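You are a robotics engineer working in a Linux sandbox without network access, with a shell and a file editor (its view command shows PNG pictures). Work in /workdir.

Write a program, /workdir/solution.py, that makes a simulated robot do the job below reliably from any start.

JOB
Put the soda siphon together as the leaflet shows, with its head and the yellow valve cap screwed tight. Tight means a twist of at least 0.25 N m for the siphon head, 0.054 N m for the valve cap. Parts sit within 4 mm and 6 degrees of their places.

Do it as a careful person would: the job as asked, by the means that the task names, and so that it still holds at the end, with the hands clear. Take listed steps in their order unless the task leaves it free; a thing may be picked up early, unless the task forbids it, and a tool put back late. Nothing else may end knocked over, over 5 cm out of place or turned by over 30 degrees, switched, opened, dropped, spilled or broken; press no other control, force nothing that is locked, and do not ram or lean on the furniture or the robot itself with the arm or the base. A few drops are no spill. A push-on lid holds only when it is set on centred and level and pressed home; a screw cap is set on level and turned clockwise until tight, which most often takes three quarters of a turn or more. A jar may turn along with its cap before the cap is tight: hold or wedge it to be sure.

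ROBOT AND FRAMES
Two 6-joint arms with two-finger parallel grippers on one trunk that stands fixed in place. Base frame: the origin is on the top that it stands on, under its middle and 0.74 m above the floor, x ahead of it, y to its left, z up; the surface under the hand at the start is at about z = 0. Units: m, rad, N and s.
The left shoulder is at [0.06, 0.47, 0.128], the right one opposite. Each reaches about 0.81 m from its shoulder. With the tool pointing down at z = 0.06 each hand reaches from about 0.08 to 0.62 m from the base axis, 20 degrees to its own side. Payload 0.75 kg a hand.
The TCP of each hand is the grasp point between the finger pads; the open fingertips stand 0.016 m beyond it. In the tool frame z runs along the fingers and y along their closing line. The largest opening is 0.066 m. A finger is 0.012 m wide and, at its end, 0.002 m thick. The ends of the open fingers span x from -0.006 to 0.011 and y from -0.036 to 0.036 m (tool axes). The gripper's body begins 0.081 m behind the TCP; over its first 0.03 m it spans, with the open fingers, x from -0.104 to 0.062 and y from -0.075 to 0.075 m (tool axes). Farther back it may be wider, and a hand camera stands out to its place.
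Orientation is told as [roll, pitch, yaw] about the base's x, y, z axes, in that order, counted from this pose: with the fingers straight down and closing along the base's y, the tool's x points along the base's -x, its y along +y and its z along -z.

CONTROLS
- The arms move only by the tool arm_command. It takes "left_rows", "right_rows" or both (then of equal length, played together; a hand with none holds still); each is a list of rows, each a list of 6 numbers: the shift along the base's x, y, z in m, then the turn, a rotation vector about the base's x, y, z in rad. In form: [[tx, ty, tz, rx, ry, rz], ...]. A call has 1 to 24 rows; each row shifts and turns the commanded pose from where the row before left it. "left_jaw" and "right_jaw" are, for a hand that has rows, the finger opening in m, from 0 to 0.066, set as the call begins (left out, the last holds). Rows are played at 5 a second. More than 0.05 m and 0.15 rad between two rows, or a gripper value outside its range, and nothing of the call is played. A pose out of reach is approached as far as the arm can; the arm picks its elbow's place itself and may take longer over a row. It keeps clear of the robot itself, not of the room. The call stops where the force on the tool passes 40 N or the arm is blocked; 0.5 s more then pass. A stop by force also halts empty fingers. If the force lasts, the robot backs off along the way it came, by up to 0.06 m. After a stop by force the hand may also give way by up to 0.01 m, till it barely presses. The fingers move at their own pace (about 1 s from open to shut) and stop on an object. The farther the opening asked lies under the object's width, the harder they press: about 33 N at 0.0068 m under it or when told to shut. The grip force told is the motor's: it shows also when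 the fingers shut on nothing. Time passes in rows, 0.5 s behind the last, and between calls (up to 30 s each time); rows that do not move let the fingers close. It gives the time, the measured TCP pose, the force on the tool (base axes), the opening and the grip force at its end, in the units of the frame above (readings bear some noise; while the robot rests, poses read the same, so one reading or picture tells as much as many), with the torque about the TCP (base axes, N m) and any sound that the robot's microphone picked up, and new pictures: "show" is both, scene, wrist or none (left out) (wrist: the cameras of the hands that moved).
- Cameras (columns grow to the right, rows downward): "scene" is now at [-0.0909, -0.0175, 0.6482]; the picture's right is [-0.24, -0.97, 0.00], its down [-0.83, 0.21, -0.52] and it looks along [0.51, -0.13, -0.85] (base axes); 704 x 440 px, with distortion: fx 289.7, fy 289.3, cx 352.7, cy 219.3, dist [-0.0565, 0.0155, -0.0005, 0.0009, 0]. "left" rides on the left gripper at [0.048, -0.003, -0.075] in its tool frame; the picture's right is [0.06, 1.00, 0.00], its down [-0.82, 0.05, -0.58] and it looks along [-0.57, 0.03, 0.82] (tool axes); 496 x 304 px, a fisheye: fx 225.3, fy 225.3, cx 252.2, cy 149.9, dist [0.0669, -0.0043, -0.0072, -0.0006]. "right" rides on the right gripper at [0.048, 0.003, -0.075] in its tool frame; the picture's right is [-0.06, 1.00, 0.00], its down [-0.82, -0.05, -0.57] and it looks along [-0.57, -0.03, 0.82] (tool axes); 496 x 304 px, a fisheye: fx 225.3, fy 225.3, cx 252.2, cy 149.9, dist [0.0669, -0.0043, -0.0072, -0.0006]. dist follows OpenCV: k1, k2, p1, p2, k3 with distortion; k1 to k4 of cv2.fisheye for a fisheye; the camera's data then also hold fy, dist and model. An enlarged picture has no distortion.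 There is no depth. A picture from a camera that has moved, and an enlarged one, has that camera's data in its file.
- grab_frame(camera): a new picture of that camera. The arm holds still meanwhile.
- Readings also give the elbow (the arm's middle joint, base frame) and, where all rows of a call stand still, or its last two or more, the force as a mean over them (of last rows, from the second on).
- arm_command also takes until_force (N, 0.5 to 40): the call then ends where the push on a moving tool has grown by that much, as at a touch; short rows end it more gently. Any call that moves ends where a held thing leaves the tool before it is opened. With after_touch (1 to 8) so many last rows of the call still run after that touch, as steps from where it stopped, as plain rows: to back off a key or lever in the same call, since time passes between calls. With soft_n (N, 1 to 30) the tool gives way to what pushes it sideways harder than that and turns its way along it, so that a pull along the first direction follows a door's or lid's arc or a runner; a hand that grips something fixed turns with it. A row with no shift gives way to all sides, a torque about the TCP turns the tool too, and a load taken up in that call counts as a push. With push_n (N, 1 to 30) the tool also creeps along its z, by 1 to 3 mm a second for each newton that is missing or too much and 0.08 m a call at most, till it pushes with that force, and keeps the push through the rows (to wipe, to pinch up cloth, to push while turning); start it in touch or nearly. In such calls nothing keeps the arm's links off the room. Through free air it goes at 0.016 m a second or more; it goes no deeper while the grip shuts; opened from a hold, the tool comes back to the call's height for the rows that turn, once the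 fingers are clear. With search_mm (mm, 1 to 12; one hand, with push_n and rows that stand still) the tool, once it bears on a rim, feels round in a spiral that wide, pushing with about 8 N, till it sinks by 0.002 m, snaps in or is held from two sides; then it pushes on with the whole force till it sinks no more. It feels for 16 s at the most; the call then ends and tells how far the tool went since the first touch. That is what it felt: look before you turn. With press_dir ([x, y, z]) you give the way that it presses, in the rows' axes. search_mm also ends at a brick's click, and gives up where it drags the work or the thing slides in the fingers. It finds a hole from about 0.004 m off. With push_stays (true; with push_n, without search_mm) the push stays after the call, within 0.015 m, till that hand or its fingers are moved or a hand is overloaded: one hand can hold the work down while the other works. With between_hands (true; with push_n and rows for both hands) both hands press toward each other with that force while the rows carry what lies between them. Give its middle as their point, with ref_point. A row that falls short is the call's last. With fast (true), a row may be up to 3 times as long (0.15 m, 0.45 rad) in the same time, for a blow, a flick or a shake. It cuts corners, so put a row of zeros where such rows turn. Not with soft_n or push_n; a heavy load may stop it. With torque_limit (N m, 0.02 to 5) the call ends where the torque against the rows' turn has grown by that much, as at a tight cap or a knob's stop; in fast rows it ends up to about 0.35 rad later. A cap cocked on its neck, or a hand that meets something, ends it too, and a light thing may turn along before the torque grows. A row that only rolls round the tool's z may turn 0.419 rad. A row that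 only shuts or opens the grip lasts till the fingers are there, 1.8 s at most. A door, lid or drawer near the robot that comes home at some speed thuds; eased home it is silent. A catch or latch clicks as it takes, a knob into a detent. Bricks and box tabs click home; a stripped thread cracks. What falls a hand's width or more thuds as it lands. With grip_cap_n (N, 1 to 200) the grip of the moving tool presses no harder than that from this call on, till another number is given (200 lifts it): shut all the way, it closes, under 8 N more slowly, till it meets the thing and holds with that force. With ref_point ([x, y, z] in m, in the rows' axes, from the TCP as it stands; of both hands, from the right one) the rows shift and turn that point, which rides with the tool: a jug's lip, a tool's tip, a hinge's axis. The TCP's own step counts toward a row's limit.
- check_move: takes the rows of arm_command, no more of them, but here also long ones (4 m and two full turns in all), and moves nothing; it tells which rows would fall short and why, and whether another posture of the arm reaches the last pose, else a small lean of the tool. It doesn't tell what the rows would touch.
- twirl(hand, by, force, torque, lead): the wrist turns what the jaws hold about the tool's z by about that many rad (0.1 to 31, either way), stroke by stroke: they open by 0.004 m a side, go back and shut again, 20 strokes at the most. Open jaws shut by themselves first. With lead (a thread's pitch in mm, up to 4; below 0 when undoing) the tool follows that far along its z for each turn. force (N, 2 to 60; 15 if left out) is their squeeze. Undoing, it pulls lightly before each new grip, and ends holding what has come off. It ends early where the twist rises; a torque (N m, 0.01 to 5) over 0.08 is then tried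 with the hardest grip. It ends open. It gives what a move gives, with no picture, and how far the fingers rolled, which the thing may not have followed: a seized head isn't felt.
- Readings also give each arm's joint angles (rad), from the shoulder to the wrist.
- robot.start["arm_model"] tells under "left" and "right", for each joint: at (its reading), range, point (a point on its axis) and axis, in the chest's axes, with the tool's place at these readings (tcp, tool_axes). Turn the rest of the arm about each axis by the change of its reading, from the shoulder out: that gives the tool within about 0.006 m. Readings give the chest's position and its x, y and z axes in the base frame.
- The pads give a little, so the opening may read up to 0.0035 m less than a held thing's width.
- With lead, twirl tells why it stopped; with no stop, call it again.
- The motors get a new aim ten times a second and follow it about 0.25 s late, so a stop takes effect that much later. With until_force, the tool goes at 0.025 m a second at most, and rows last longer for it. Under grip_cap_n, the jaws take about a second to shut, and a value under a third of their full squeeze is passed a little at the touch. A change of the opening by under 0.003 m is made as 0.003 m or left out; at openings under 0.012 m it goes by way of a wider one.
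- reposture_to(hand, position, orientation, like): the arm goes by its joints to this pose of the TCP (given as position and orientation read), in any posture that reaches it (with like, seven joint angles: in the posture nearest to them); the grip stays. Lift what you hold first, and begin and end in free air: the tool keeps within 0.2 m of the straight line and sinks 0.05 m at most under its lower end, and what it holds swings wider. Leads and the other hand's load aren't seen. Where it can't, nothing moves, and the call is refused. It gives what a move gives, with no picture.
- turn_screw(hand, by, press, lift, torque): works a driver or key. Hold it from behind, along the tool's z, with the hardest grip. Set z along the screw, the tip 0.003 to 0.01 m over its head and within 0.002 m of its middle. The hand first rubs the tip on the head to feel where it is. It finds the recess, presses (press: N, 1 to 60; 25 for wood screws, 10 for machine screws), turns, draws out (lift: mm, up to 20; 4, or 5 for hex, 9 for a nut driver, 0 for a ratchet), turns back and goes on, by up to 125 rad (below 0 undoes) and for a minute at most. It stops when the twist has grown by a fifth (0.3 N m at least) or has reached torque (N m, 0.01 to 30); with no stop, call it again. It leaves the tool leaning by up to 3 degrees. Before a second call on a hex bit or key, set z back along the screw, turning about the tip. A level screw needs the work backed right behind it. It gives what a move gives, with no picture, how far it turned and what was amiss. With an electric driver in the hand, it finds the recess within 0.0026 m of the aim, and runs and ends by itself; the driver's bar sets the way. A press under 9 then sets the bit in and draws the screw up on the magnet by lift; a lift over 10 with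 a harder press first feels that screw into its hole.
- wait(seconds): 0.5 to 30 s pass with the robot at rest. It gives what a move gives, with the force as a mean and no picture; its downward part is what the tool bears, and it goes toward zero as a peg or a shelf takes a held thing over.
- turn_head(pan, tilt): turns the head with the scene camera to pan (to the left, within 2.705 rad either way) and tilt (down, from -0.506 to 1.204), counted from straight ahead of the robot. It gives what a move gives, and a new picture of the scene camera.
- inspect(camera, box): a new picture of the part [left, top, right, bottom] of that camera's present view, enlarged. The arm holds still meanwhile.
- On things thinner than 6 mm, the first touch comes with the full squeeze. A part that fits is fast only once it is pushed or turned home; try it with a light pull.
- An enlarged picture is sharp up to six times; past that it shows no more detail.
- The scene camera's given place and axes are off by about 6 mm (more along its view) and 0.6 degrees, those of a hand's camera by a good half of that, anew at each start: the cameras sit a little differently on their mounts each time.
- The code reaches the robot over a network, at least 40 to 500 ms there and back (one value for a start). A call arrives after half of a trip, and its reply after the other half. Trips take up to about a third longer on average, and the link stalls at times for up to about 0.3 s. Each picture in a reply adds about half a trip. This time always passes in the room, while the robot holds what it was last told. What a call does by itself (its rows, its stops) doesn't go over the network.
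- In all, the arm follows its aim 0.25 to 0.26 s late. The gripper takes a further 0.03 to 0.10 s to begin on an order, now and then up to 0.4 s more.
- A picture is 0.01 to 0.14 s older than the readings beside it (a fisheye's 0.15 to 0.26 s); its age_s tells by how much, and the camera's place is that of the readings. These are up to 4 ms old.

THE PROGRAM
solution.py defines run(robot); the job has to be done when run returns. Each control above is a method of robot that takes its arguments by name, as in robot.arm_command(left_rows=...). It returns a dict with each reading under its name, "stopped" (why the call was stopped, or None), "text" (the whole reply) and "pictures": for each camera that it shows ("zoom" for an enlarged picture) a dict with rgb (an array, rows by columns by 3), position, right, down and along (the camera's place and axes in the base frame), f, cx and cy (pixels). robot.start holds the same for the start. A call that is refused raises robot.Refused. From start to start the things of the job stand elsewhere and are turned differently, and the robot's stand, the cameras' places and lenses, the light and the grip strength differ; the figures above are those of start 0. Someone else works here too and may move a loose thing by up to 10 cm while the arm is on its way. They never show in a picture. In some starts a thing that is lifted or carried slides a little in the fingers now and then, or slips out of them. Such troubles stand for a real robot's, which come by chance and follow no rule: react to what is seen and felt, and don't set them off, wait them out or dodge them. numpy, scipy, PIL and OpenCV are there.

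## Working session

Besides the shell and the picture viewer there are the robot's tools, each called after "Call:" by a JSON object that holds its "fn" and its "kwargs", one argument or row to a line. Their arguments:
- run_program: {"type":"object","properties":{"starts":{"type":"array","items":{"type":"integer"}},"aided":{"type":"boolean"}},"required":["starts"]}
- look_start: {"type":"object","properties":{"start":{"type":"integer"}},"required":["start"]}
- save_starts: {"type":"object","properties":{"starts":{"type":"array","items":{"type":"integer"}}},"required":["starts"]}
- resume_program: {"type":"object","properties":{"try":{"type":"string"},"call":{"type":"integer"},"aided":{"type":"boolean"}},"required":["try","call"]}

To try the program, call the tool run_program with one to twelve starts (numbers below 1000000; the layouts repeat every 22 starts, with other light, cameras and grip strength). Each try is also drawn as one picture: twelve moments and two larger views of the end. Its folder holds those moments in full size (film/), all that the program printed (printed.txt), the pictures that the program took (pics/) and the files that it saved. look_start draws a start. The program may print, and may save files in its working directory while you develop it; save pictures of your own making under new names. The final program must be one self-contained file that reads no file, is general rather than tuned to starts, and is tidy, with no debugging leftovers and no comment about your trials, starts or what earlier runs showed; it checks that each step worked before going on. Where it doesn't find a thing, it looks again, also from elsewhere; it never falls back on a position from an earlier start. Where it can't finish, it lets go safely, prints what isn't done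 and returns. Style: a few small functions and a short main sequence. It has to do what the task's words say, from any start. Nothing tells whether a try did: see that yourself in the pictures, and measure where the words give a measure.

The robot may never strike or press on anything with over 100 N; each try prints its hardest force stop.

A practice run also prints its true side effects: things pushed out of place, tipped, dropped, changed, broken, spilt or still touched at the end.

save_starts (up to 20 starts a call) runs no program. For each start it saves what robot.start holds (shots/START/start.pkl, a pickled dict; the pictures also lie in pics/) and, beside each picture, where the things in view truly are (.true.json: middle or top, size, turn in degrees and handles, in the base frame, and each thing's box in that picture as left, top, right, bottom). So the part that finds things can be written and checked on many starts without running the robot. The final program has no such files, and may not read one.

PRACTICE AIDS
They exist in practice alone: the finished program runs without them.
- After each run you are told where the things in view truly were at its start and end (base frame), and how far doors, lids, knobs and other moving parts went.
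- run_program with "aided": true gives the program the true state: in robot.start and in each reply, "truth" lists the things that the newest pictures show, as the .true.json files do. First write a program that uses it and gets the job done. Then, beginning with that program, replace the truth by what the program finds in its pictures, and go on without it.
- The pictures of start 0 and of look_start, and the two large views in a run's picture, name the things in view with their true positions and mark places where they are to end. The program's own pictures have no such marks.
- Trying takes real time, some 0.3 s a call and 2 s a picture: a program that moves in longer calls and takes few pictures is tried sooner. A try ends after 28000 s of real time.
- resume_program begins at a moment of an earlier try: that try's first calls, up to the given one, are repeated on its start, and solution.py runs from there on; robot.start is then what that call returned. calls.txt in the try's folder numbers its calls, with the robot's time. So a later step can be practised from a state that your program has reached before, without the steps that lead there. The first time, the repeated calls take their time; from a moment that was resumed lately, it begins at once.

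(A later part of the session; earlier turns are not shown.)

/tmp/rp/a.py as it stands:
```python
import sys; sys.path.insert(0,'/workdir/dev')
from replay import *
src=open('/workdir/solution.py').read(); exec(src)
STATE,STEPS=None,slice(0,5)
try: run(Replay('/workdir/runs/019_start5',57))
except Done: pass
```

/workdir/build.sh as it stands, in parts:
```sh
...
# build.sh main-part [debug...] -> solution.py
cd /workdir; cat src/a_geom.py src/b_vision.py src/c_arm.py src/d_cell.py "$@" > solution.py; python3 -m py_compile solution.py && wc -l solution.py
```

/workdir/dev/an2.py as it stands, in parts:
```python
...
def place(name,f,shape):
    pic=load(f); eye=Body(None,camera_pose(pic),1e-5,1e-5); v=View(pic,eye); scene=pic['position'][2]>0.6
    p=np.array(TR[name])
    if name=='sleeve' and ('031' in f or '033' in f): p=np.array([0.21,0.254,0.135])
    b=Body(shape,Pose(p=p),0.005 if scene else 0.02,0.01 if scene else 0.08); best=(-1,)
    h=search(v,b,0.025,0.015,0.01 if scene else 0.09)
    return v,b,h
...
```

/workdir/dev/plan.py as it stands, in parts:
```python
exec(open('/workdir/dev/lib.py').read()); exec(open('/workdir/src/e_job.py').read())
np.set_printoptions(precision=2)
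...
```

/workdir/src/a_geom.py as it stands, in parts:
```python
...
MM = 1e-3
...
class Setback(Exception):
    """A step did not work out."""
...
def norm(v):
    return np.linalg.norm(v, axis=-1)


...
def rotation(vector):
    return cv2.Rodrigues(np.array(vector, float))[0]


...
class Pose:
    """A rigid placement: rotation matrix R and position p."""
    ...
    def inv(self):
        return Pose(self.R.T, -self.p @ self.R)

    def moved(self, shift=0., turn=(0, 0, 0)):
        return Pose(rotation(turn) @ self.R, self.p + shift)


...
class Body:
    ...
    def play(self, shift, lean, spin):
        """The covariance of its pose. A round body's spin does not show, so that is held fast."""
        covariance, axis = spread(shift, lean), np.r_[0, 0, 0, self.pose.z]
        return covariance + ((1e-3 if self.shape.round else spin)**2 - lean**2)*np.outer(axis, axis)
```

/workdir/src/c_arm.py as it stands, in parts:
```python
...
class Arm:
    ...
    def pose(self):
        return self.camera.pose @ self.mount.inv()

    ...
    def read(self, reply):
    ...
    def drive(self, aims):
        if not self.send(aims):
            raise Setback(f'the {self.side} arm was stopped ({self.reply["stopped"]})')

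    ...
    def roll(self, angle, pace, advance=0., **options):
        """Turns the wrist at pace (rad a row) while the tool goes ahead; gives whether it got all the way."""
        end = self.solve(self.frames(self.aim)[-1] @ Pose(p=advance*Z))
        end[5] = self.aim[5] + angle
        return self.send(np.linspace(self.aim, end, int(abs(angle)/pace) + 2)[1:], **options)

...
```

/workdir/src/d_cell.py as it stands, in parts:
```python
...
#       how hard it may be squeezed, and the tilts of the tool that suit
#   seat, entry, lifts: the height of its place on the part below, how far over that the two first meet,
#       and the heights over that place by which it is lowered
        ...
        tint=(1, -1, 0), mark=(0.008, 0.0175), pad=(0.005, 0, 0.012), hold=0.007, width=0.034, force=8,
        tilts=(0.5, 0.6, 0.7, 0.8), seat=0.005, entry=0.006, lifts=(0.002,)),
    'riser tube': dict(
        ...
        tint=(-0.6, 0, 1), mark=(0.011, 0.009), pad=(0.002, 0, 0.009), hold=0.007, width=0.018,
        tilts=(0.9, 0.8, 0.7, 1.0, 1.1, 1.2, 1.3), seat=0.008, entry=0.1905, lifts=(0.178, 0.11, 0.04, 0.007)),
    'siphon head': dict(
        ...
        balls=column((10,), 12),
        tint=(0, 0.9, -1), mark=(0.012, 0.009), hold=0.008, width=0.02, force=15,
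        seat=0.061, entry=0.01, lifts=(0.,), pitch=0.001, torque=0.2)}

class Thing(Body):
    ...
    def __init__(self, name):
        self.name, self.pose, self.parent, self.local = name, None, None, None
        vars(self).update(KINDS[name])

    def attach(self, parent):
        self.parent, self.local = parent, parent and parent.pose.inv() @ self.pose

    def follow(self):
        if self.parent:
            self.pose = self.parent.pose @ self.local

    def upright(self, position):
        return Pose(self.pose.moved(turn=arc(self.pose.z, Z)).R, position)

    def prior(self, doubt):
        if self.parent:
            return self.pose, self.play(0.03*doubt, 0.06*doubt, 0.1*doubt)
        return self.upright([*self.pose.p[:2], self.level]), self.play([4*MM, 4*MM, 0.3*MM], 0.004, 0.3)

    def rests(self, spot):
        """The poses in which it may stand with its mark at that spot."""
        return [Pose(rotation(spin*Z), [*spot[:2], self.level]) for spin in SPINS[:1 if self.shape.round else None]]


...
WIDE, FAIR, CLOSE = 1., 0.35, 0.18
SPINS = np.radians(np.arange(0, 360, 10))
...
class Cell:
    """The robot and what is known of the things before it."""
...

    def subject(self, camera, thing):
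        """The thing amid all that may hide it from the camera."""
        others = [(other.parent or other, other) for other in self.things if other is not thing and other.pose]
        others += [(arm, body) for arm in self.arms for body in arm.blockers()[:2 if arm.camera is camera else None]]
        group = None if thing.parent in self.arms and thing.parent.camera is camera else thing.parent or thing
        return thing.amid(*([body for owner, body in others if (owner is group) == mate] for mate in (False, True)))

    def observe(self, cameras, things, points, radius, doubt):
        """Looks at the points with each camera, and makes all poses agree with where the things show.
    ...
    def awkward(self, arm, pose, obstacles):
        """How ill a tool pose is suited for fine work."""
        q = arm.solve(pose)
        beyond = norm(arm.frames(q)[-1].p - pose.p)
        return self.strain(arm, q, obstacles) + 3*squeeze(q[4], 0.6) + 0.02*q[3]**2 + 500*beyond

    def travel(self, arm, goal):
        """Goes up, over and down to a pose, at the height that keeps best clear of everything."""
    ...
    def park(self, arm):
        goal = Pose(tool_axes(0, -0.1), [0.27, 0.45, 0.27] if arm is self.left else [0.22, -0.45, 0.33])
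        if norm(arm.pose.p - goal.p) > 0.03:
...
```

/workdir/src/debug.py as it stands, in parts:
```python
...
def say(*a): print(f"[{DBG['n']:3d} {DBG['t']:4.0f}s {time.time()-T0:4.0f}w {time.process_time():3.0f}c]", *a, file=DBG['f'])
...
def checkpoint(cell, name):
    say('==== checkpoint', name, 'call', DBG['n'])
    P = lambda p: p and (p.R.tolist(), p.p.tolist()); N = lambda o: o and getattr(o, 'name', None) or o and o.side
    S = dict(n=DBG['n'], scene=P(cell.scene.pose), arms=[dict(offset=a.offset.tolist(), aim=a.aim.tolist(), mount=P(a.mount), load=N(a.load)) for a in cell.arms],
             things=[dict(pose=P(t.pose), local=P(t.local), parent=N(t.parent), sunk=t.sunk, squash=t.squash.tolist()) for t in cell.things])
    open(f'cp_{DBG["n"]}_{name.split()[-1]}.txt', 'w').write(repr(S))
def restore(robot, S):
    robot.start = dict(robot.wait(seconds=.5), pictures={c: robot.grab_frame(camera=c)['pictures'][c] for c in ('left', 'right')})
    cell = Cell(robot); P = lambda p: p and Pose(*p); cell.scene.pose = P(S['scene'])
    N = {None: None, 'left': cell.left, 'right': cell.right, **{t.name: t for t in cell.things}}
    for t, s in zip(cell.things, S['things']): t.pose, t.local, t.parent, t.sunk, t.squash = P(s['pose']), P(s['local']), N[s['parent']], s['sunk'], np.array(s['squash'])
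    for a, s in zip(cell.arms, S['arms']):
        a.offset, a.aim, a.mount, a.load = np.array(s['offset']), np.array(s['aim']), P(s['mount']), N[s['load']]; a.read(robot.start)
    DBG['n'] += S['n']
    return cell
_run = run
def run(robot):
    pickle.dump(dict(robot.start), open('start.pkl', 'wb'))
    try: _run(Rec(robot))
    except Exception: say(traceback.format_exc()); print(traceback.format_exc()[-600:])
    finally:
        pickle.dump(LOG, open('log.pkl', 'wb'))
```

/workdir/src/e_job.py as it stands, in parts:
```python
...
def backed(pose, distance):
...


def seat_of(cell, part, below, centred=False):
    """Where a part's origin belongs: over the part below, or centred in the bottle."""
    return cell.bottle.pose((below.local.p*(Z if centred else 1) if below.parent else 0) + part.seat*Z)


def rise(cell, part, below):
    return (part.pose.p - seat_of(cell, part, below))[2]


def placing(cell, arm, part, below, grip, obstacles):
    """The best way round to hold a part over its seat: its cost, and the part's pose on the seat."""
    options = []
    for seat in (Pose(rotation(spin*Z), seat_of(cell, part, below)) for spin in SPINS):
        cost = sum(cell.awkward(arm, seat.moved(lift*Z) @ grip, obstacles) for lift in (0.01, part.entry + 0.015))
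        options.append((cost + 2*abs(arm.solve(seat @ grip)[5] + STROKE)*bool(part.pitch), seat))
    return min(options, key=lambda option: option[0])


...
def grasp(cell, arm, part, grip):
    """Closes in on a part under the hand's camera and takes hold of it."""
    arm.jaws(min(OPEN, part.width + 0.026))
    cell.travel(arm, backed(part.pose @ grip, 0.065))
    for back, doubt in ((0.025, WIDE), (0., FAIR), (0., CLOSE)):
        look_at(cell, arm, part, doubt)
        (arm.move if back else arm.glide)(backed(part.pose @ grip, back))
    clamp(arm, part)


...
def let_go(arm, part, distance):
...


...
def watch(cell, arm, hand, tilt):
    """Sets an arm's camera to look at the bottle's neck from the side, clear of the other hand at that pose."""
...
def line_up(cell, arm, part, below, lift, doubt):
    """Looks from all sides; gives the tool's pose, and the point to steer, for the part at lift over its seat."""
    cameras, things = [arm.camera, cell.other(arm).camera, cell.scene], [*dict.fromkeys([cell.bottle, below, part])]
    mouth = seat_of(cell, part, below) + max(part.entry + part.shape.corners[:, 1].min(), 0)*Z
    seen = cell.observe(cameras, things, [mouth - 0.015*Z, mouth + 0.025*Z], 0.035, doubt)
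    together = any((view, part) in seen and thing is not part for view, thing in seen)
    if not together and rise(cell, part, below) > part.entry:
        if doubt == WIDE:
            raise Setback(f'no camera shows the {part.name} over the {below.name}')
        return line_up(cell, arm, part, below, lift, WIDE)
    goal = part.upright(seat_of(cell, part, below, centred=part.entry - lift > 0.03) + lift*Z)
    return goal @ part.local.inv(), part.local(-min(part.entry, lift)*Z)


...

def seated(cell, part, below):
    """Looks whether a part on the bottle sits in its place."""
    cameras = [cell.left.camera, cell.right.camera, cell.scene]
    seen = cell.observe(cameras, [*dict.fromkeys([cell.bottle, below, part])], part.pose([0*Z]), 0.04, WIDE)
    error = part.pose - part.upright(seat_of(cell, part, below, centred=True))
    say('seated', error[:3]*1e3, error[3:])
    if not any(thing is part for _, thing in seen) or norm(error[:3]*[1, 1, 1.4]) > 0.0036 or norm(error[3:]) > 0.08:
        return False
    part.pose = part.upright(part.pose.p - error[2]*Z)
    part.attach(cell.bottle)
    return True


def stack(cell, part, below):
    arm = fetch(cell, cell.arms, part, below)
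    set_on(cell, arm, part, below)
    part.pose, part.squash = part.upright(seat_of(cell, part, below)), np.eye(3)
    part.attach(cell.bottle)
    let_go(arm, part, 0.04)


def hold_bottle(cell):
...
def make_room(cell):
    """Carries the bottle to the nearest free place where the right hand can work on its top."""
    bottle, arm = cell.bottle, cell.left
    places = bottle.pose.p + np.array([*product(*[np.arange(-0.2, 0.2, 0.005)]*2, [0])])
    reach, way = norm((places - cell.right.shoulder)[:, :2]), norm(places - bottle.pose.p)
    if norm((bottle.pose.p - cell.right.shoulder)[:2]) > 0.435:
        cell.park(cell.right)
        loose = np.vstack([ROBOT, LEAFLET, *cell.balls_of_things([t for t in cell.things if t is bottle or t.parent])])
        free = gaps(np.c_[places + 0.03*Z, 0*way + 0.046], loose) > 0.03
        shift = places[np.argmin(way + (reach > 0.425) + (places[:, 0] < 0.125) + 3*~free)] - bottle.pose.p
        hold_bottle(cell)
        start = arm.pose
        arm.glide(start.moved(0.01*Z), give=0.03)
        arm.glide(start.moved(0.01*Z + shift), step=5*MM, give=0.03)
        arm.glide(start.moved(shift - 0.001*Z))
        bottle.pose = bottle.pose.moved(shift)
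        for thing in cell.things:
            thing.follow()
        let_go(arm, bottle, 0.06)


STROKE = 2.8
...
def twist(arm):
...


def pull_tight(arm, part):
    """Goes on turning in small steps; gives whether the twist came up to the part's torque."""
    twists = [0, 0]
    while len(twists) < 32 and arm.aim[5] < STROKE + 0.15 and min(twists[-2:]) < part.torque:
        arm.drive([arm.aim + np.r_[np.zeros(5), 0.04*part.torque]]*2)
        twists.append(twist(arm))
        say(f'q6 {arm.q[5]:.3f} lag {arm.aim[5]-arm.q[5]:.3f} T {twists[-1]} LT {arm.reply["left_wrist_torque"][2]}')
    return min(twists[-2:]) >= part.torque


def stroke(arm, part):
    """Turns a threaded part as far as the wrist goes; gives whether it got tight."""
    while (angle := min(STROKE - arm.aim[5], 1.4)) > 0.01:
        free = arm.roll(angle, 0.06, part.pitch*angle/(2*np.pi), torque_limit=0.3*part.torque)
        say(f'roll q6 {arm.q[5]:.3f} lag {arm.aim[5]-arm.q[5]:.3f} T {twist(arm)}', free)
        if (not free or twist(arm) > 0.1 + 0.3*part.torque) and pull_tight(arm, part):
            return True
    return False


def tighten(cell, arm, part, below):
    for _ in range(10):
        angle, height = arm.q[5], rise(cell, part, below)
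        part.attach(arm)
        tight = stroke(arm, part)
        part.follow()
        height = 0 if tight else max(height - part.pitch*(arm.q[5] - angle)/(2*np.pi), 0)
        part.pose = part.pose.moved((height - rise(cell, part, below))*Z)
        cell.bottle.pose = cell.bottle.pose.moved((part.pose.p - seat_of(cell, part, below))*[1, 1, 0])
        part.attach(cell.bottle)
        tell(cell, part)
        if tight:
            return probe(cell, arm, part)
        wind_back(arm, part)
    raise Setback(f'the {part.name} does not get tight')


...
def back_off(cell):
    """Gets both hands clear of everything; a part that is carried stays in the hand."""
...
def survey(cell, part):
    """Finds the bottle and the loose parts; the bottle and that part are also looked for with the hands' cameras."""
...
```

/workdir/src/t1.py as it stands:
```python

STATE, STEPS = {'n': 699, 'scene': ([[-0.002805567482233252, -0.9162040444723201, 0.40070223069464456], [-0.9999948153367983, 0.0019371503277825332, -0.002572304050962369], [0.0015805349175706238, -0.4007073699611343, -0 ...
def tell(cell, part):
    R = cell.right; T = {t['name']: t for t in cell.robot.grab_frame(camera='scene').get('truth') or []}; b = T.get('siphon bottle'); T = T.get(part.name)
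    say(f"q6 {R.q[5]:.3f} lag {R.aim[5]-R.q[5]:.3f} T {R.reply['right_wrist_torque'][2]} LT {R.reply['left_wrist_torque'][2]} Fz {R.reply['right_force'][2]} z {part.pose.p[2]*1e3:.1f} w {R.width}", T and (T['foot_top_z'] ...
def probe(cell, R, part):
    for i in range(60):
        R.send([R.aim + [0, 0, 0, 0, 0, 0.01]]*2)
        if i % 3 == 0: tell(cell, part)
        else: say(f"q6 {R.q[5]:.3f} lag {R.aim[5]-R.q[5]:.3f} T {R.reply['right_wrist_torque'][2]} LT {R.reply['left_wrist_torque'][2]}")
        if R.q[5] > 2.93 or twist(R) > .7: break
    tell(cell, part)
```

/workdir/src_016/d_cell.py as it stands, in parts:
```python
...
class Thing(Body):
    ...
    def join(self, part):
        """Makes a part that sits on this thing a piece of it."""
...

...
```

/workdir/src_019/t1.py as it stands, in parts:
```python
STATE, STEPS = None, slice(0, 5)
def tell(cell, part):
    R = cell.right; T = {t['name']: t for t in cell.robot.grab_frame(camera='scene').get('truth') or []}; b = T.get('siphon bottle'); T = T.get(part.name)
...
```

```bash
cd /workdir && cat > dev/ed.py <<'E'
def sub(f,a,b,c=1):
    s=open(f).read(); assert a in s,(f,a); open(f,'w').write(s.replace(a,b) if c==0 else s.replace(a,b,c))
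def between(f,a,b,new):
    s=open(f).read(); i=s.index(a); j=s.index(b,i) if b else len(s); open(f,'w').write(s[:i]+new+s[j:])
A,B,C,D,J,G='src/a_geom.py','src/b_vision.py','src/c_arm.py','src/d_cell.py','src/e_job.py','src/debug.py'
E
python3 - <<'E'
exec(open('dev/ed.py').read())
sub(D,'seat=0.005, entry','seat=0.227, entry'); sub(D,'seat=0.008, entry','seat=0.235, entry'); sub(D,'seat=0.061, entry=0.01, lifts=(0.,), pitch=0.001, torque=0.2','seat=0.266, entry=0.011, lifts=(0.002,), pitch=0.00125, torque=0.18')
sub(D,'width=0.02, force=15','width=0.02, force=22')
sub(D,'''the height of its place on the part below, how far over that the two first meet,''','''the height of its place in the siphon, how far over that it first meets the part below,''')
sub(D,'''        self.name, self.pose, self.parent, self.local = name, None, None, None
''','''        self.name, self.pose, self.parent, self.local, self.fitted = name, None, None, None, False
''')
between(D,'    def prior(self, doubt):','    def rests(','''    def prior(self, doubt):
        """Where it is expected, and the covariance of that."""
        if self.parent and not self.fitted:
            return self.pose, self.play(0.03*doubt, 0.06*doubt, 0.1*doubt)
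        return self.upright([*self.pose.p[:2], self.level]), self.play([4*MM, 4*MM, 0.3*MM], 0.01 if self.fitted else 0.004, 0.3)

''')
sub(D,'''    def subject(self''','''    def shift_bottle(self, shift):
        self.bottle.pose = self.bottle.pose.moved(shift)
        for thing in self.things:
            thing.follow()

    def subject(self''')
between(J,'def seat_of(','def placing(','''def seat_of(part, below):
    """Where a part's origin belongs, on the axis of a thing below it."""
    return below.pose((part.seat - below.level)*Z)


def rise(part):
    return part.pose.p[2] - part.seat


''')
sub(J,'seat_of(cell, part, below, centred=part.entry - lift > 0.03)','seat_of(part, below if part.entry - lift < 0.03 else cell.bottle)')
sub(J,'seat_of(cell, part, below, centred=True)','seat_of(part, cell.bottle)')
sub(J,'seat_of(cell, part, below)','seat_of(part, below)',0); sub(J,'rise(cell, part, below)','rise(part)',0)
sub(J,'''    cell.travel(arm, backed(part.pose @ grip, 0.065))
''','''    cell.travel(arm, backed(part.pose @ grip, 0.065 if part.pose.p[2] < 0.25 else 0.028))
''')
between(J,'def seated(','def stack(','''def seated(cell, part, below):
    """Looks whether a part on the bottle sits in its place."""
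    cameras = [cell.left.camera, cell.right.camera, cell.scene]
    seen = cell.observe(cameras, [*dict.fromkeys([cell.bottle, below, part])], part.pose([0*Z]), 0.04, WIDE)
    error = part.pose - part.upright(seat_of(part, cell.bottle))
    say('seated', error[:3]*1e3, error[3:])
    return any(thing is part for _, thing in seen) and norm(error[:3]*[1, 1, 1.4]) < 0.0036 and norm(error[3:]) < 0.08


def check_seat(cell, part, below):
    """Makes sure that a part sits in its place, if need be with a second look from the side."""
    if not seated(cell, part, below):
        back_off(cell)
        watch(cell, cell.left, cell.right.pose, -1.9)
        if not seated(cell, part, below):
            raise Setback(f'the {part.name} does not sit in its place')
    part.pose, part.level, part.fitted = part.upright([*part.pose.p[:2], part.seat]), part.seat, True
    part.attach(cell.bottle)


''')
sub(J,'''        bottle.pose = bottle.pose.moved(shift)
        for thing in cell.things:
            thing.follow()
''','''        cell.shift_bottle(shift)
''')
sub(J,'cell.bottle.pose = cell.bottle.pose.moved((part.pose.p - seat_of(part, below))*[1, 1, 0])','cell.shift_bottle((part.pose.p - seat_of(part, below))*[1, 1, 0])')
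sub(J,'''        part.pose = part.pose.moved((height - rise(part))*Z)
        cell.shift_bottle((part.pose.p - seat_of(part, below))*[1, 1, 0])
''','''        cell.shift_bottle((part.pose.p - seat_of(part, below))*[1, 1, 0])
        part.pose = part.upright(seat_of(part, below) + height*Z)
''')
sub(J,'return probe(cell, arm, part)','return')
between(J,'def pull_tight(','def stroke(','''def pull_tight(arm, part):
    """Goes on turning in small steps; gives whether the twist came up to the part's torque."""
    twists = [0, 0]
    while len(twists) < 26 and arm.aim[5] < STROKE + 0.15 and min(twists[-2:]) < part.torque:
        arm.drive([arm.aim + np.r_[np.zeros(5), 0.006 + 0.04*part.torque]]*2)
        twists.append(twist(arm))
    say(f'pull q6 {arm.q[5]:.3f}', twists)
    return min(twists[-2:]) >= part.torque


''')
sub(J,"arm.roll(angle, 0.06, part.pitch*angle/(2*np.pi), torque_limit=0.3*part.torque)","arm.roll(angle, 0.08, part.pitch*angle/(2*np.pi), torque_limit=0.02 + 0.3*part.torque)")
sub(J,"min(STROKE - arm.aim[5], 1.4)","min(STROKE - arm.aim[5], 1.9)")
between(J,'def run(robot):',None,'''def put_down(cell, arm):
    """Sets the part in the hand on a free place of the table."""
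    part, obstacles = arm.load, cell.obstacles(arm)
    height = 0.004 - part.shape.corners[:, 1].min()
    poses = [Pose(rotation(spin*Z), [x, 0.7*arm.shoulder[1], height]) @ part.local.inv() for spin in SPINS for x in (0.1, 0.2)]
    cell.travel(arm, min(poses, key=lambda pose: cell.awkward(arm, pose, obstacles)))
    let_go(arm, part, 0.05)
    part.attach(None)


def clear_hands(cell):
    back_off(cell)
    for arm in cell.arms:
        if arm.load:
            put_down(cell, arm)
            cell.park(arm)


def attempt(action, *arguments):
    """Does something; gives whether it went through."""
    try:
        action(*arguments)
        return True
    except Setback as setback:
        say('SETBACK', setback)
        print(f'Setback: {setback}.')
        return False


def fit_part(cell, part, below, afresh):
    if afresh or not (cell.bottle.pose and part.pose):
        back_off(cell)
        survey(cell, part)
    (screw if part.pitch else stack)(cell, part, below)
    check_seat(cell, part, below)


def run(robot):
    cell = restore(robot, STATE) if STATE else Cell(robot)
    bottle, sleeve, ring, tube, head, cap = cell.things
    if not STATE:
        any(attempt(get_ready, cell) for _ in range(2))
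    for part, below in ((sleeve, bottle), (ring, sleeve), (tube, ring), (head, bottle), (cap, head))[STEPS]:
        checkpoint(cell, part.name)
        if not any(attempt(fit_part, cell, part, below, number > 0) for number in range(5)):
            print('Not fitted:', ', '.join(thing.name for thing in cell.things[1:] if not thing.fitted))
            break
    any(attempt(clear_hands, cell) for _ in range(2))
''')
sub(G,"squash=t.squash.tolist())","squash=t.squash.tolist(), level=t.level, fitted=t.fitted)")
sub(G,"np.array(s['squash'])\n","np.array(s['squash']); t.level, t.fitted = s['level'], s['fitted']\n")
between('src/t1.py','STATE, STEPS','def tell','STATE, STEPS = None, slice(0, 5)\n')
between('src/t1.py','def probe',None,'')
E
./build.sh src/e_job.py src/t1.py src/debug.py; sed -n '/^def tighten/,/^def put_down/p' src/e_job.py;  cd /tmp/rp && python3 a.py; tail -3 log.txt | cut -c1-200
```

```text
1299 solution.py
def tighten(cell, arm, part, below):
    for _ in range(10):
        angle, height = arm.q[5], rise(part)
        part.attach(arm)
        tight = stroke(arm, part)
        part.follow()
        height = 0 if tight else max(height - part.pitch*(arm.q[5] - angle)/(2*np.pi), 0)
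        cell.shift_bottle((part.pose.p - seat_of(part, below))*[1, 1, 0])
        part.pose = part.upright(seat_of(part, below) + height*Z)
        part.attach(cell.bottle)
        tell(cell, part)
        if tight:
            return
        wind_back(arm, part)
    raise Setback(f'the {part.name} does not get tight')


def screw(cell, part, below):
    arm = cell.right
    if part.parent is cell.bottle:
        cell.park(cell.left)
        grasp(cell, arm, part, choose_grip(cell, [arm], part)[1])
    else:
        fetch(cell, [arm], part, below)
        make_room(cell)
        set_on(cell, arm, part, below)
        arm.load = None
        part.attach(cell.bottle)
    hold_bottle(cell)
    checkpoint(cell, 'held')
    tighten(cell, arm, part, below)
    let_go(arm, part, 0.02 if part.shape.round else 0.045)
    let_go(cell.left, cell.bottle, 0.07)


def back_off(cell):
    """Gets both hands clear of everything; a part that is carried stays in the hand."""
    for arm in cell.right, cell.left:
        if arm.load and abs(arm.width + 0.0015 - arm.load.width) > 0.005:
            arm.load.attach(None)
            arm.load = None
        if arm.load:
            arm.glide(arm.pose.moved(np.clip(0.26 + arm.load.entry/2 - arm.load.pose.p[2], 0, arm.load.entry + 0.01)*Z), step=6*MM)
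        elif gaps(np.r_[arm.pose.p, 0][None], cell.obstacles(arm))[0] < 0.02:
            arm.jaws(OPEN)
            arm.move(backed(arm.pose, 0.04))
    for arm in cell.arms:
        cell.park(arm)
        arm.offset = np.zeros(6)


def survey(cell, part):
    """Finds the bottle and the loose parts; the bottle and that part are also looked for with the hands' cameras."""
    for thing in sorted(cell.things, key=lambda thing: -thing.level - thing.shape.height):
        if thing.parent in cell.arms or thing.parent and thing is not part:
            thing.follow()
        elif not (thing.pose and cell.observe([cell.scene], [thing], thing.pose([thing.mark[0]*Z]), 2*thing.mark[1], WIDE)):
            if not cell.locate(cell.scene, thing) and thing in (cell.bottle, part):
                seek(cell, thing)


def seek(cell, thing):
    for arm, spin in product(cell.arms, (0, 1.5, -1.5)):
        if not arm.load:
            cell.travel(arm, Pose(tool_axes(spin, 0), [0.15, 0.55*arm.shoulder[1], 0.3]))
            found = cell.locate(arm.camera, thing)
            cell.park(arm)
            if found:
                return
    raise Setback(f'the {thing.name} is nowhere to be seen')


def get_ready(cell):
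    for arm in cell.arms:
        arm.move(Pose(DOWN, arm.pose.p - 0.03*X + 0.03*np.sign(arm.shoulder[1])*Y), 0.02)
        cell.park(arm)
        arm.calibrate()


def put_down(cell, arm):
diverged at 42 wait arm_command
[ 38   66s    7w   7c]   see l.sle 88/204 d11.4  | [-68.1 330.3  33.7] tilt [ 0.1 -0.1] true [-63. 337.  34.] 0 y-94.0 off[ 1.3  1.  -1.4 -1.3  3.8 -1.2]
[ 39   71s    7w   7c] left move by [-19. -22. -51.] to [143. 259.  93.] err [-0.5  6.6  4.7] [ 0.   0.3 20.3] q [-0.67 -0.47  2.62 -0.68  0.98  1.84] w 0.0611
[ 41   73s    7w   7c]   see l.sle 91/238 d2.7  | [-70.9 326.1  33.7] tilt [ 0.1 -0.1] true [-63. 337.  34.] 0 y-94.0 off[ 1.4  1.1 -1.2 -2.1  4.1 -1.2]
```

Call:
{"fn": "run_program", "kwargs": {
  "starts": [23,24,26,29,30,43],
  "aided": true
}}

```text
start 23: the program ran to its end; ended at 1123 s after 742 calls; force stops 0; side effects: none; picture: runs/021_start23/film.png
truly, at the start (base frame, m): siphon bottle middle [0.185, -0.062, 0.111], turned -73.0 degrees; neck sleeve middle [0.275, 0.202, 0.034], turned -108.0 degrees; sealing ring middle [0.253, 0.136, 0.035], turned -108.0 degrees; riser tube middle [0.231, 0.069, 0.108], turned -108.0 degrees; siphon head middle [0.033, -0.127, 0.036], turned -62.0 degrees; valve cap middle [0.144, -0.235, 0.009], turned -66.0 degrees; leaflet middle [0.374, -0.405, 0.133], turned -70.0 degrees; drying block middle [0.253, 0.136, 0.017], turned -108.0 degrees
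truly, at the end (base frame, m): siphon bottle middle [0.174, -0.061, 0.111], turned -84.0 degrees; neck sleeve middle [0.174, -0.06, 0.2], turned -56.0 degrees; sealing ring middle [0.173, -0.061, 0.228], turned -37.0 degrees; riser tube middle [0.173, -0.06, 0.147], turned -139.0 degrees; siphon head middle [0.173, -0.062, 0.241], turned -3.0 degrees; valve cap middle [0.173, -0.061, 0.275], turned -63.0 degrees; leaflet middle [0.374, -0.405, 0.133], turned -70.0 degrees; drying block middle [0.265, 0.132, 0.017], turned -112.0 degrees

start 24: the program ran to its end; ended at 1200 s after 761 calls; force stops 0; side effects: none; picture: runs/021_start24/film.png
truly, at the start (base frame, m): siphon bottle middle [0.155, -0.049, 0.111], turned -59.0 degrees; neck sleeve middle [0.254, 0.256, 0.034], turned -123.0 degrees; sealing ring middle [0.216, 0.197, 0.035], turned -123.0 degrees; riser tube middle [0.178, 0.138, 0.108], turned -123.0 degrees; siphon head middle [0.152, -0.272, 0.036], turned -101.0 degrees; valve cap middle [0.121, -0.339, 0.009], turned -64.0 degrees; leaflet middle [0.404, -0.397, 0.133], turned -111.0 degrees; drying block middle [0.216, 0.197, 0.017], turned -123.0 degrees
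truly, at the end (base frame, m): siphon bottle middle [0.155, -0.049, 0.111], turned -58.0 degrees; neck sleeve middle [0.156, -0.049, 0.2], turned -29.0 degrees; sealing ring middle [0.156, -0.048, 0.228], turned -2.0 degrees; riser tube middle [0.155, -0.047, 0.147], turned -109.0 degrees; siphon head middle [0.331, 0.021, 0.023], turned -55.0 degrees; valve cap middle [0.121, -0.339, 0.009], turned -64.0 degrees; leaflet middle [0.404, -0.397, 0.133], turned -111.0 degrees; drying block middle [0.217, 0.197, 0.017], turned -123.0 degrees
Setback: the siphon head is not where it was seen.
Setback: the siphon head is nowhere to be seen.
Setback: the siphon head is nowhere to be seen.
Setback: the siphon head is nowhere to be seen.
Setback: the siphon head is nowhere to be seen.
Not fitted: siphon head, valve cap

start 26: the program ran to its end; ended at 1278 s after 786 calls; force stops 2, the hardest at 44 N; side effects: none; picture: runs/021_start26/film.png
truly, at the start (base frame, m): siphon bottle middle [0.141, -0.037, 0.111], turned -110.0 degrees; neck sleeve middle [0.162, 0.261, 0.034], turned -73.0 degrees; sealing ring middle [0.182, 0.194, 0.035], turned -73.0 degrees; riser tube middle [0.203, 0.127, 0.108], turned -73.0 degrees; siphon head middle [0.123, -0.144, 0.036], turned -84.0 degrees; valve cap middle [0.017, -0.304, 0.009], turned -53.0 degrees; drying block middle [0.182, 0.194, 0.017], turned -73.0 degrees; leaflet middle [0.414, -0.347, 0.133], turned -71.0 degrees
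truly, at the end (base frame, m): siphon bottle middle [0.141, -0.043, 0.111], turned -111.0 degrees; neck sleeve middle [0.141, -0.043, 0.199], turned -115.0 degrees; sealing ring middle [0.141, -0.043, 0.228], turned -150.0 degrees; riser tube middle [0.141, -0.043, 0.147], turned -83.0 degrees; siphon head middle [0.142, -0.041, 0.241], turned 169.0 degrees; valve cap middle [0.141, -0.043, 0.275], turned 127.0 degrees; leaflet middle [0.414, -0.347, 0.133], turned -71.0 degrees; drying block middle [0.182, 0.195, 0.017], turned -73.0 degrees
Setback: the left arm was stopped (stopped in row 16 (left hand): the force on the tool passed its limit at 44 N (the readings are from after the stop) (hand on the other arm); the commanded pose is now the measured one).
Setback: the right arm does not reach its place.
Setback: the right arm was stopped (stopped in row 1 (right hand): the force on the tool passed its limit at 40 N (the readings are from after the stop); the commanded pose is now the measured one).

start 29: the program ran to its end; ended at 1143 s after 736 calls; force stops 0; side effects: none; picture: runs/021_start29/film.png
truly, at the start (base frame, m): siphon bottle middle [0.121, -0.024, 0.111], turned -115.0 degrees; neck sleeve middle [0.026, 0.245, 0.034], turned -99.0 degrees; sealing ring middle [0.015, 0.176, 0.035], turned -99.0 degrees; riser tube middle [0.004, 0.107, 0.108], turned -99.0 degrees; siphon head middle [0.076, -0.207, 0.036], turned -100.0 degrees; valve cap middle [0.086, -0.272, 0.009], turned -117.0 degrees; leaflet middle [0.395, -0.38, 0.133], turned -76.0 degrees
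truly, at the end (base frame, m): siphon bottle middle [0.12, -0.046, 0.111], turned -130.0 degrees; siphon head middle [0.121, -0.045, 0.241], turned 113.0 degrees; valve cap middle [0.12, -0.046, 0.275], turned 125.0 degrees; leaflet middle [0.395, -0.38, 0.133], turned -76.0 degrees; drying block middle [0.015, 0.177, 0.017], turned -99.0 degrees

start 30: the program ran to its end; ended at 1270 s after 745 calls; force stops 1, the hardest at 46 N; side effects: none; picture: runs/021_start30/film.png
truly, at the start (base frame, m): siphon bottle middle [0.122, -0.07, 0.111], turned -63.0 degrees; neck sleeve middle [0.183, 0.194, 0.034], turned -113.0 degrees; sealing ring middle [0.156, 0.13, 0.035], turned -113.0 degrees; riser tube middle [0.128, 0.066, 0.108], turned -113.0 degrees; siphon head middle [0.031, -0.217, 0.036], turned -61.0 degrees; valve cap middle [-0.013, -0.309, 0.009], turned -82.0 degrees; leaflet middle [0.322, -0.354, 0.133], turned -85.0 degrees
truly, at the end (base frame, m): siphon bottle middle [0.116, -0.072, 0.111], turned -72.0 degrees; neck sleeve middle [0.116, -0.072, 0.199], turned -45.0 degrees; sealing ring middle [0.117, -0.071, 0.228], turned -40.0 degrees; riser tube middle [0.117, -0.072, 0.147], turned 176.0 degrees; siphon head middle [0.115, -0.071, 0.241], turned -142.0 degrees; valve cap middle [0.116, -0.072, 0.275], turned -101.0 degrees; leaflet middle [0.322, -0.354, 0.133], turned -85.0 degrees; drying block middle [0.156, 0.13, 0.017], turned -113.0 degrees
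Setback: the left arm was stopped (stopped in row 12 (left hand): the force on the tool passed its limit at 46 N (the readings are from after the stop) (hand on the other arm); the commanded pose is now the measured one).

start 43: the program ran to its end; ended at 1435 s after 795 calls; force stops 0; side effects: none; picture: runs/021_start43/film.png
truly, at the start (base frame, m): siphon bottle middle [0.134, 0.002, 0.111], turned -110.0 degrees; neck sleeve middle [0.076, 0.261, 0.034], turned -61.0 degrees; sealing ring middle [0.109, 0.199, 0.035], turned -61.0 degrees; riser tube middle [0.143, 0.138, 0.108], turned -61.0 degrees; siphon head middle [0.088, -0.197, 0.036], turned -41.0 degrees; valve cap middle [0.011, -0.287, 0.009], turned -129.0 degrees; leaflet middle [0.401, -0.361, 0.133], turned -87.0 degrees; drying block middle [0.109, 0.199, 0.017], turned -61.0 degrees
truly, at the end (base frame, m): siphon bottle middle [0.132, -0.05, 0.111], turned -128.0 degrees; sealing ring middle [0.131, -0.05, 0.228], turned -162.0 degrees; riser tube middle [0.131, -0.05, 0.147], turned -62.0 degrees; siphon head middle [0.132, -0.049, 0.241], turned 173.0 degrees; valve cap middle [0.132, -0.05, 0.275], turned 75.0 degrees; leaflet middle [0.401, -0.361, 0.133], turned -87.0 degrees; drying block middle [0.109, 0.199, 0.017], turned -61.0 degrees
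Setback: the valve cap is not where it was seen.
```

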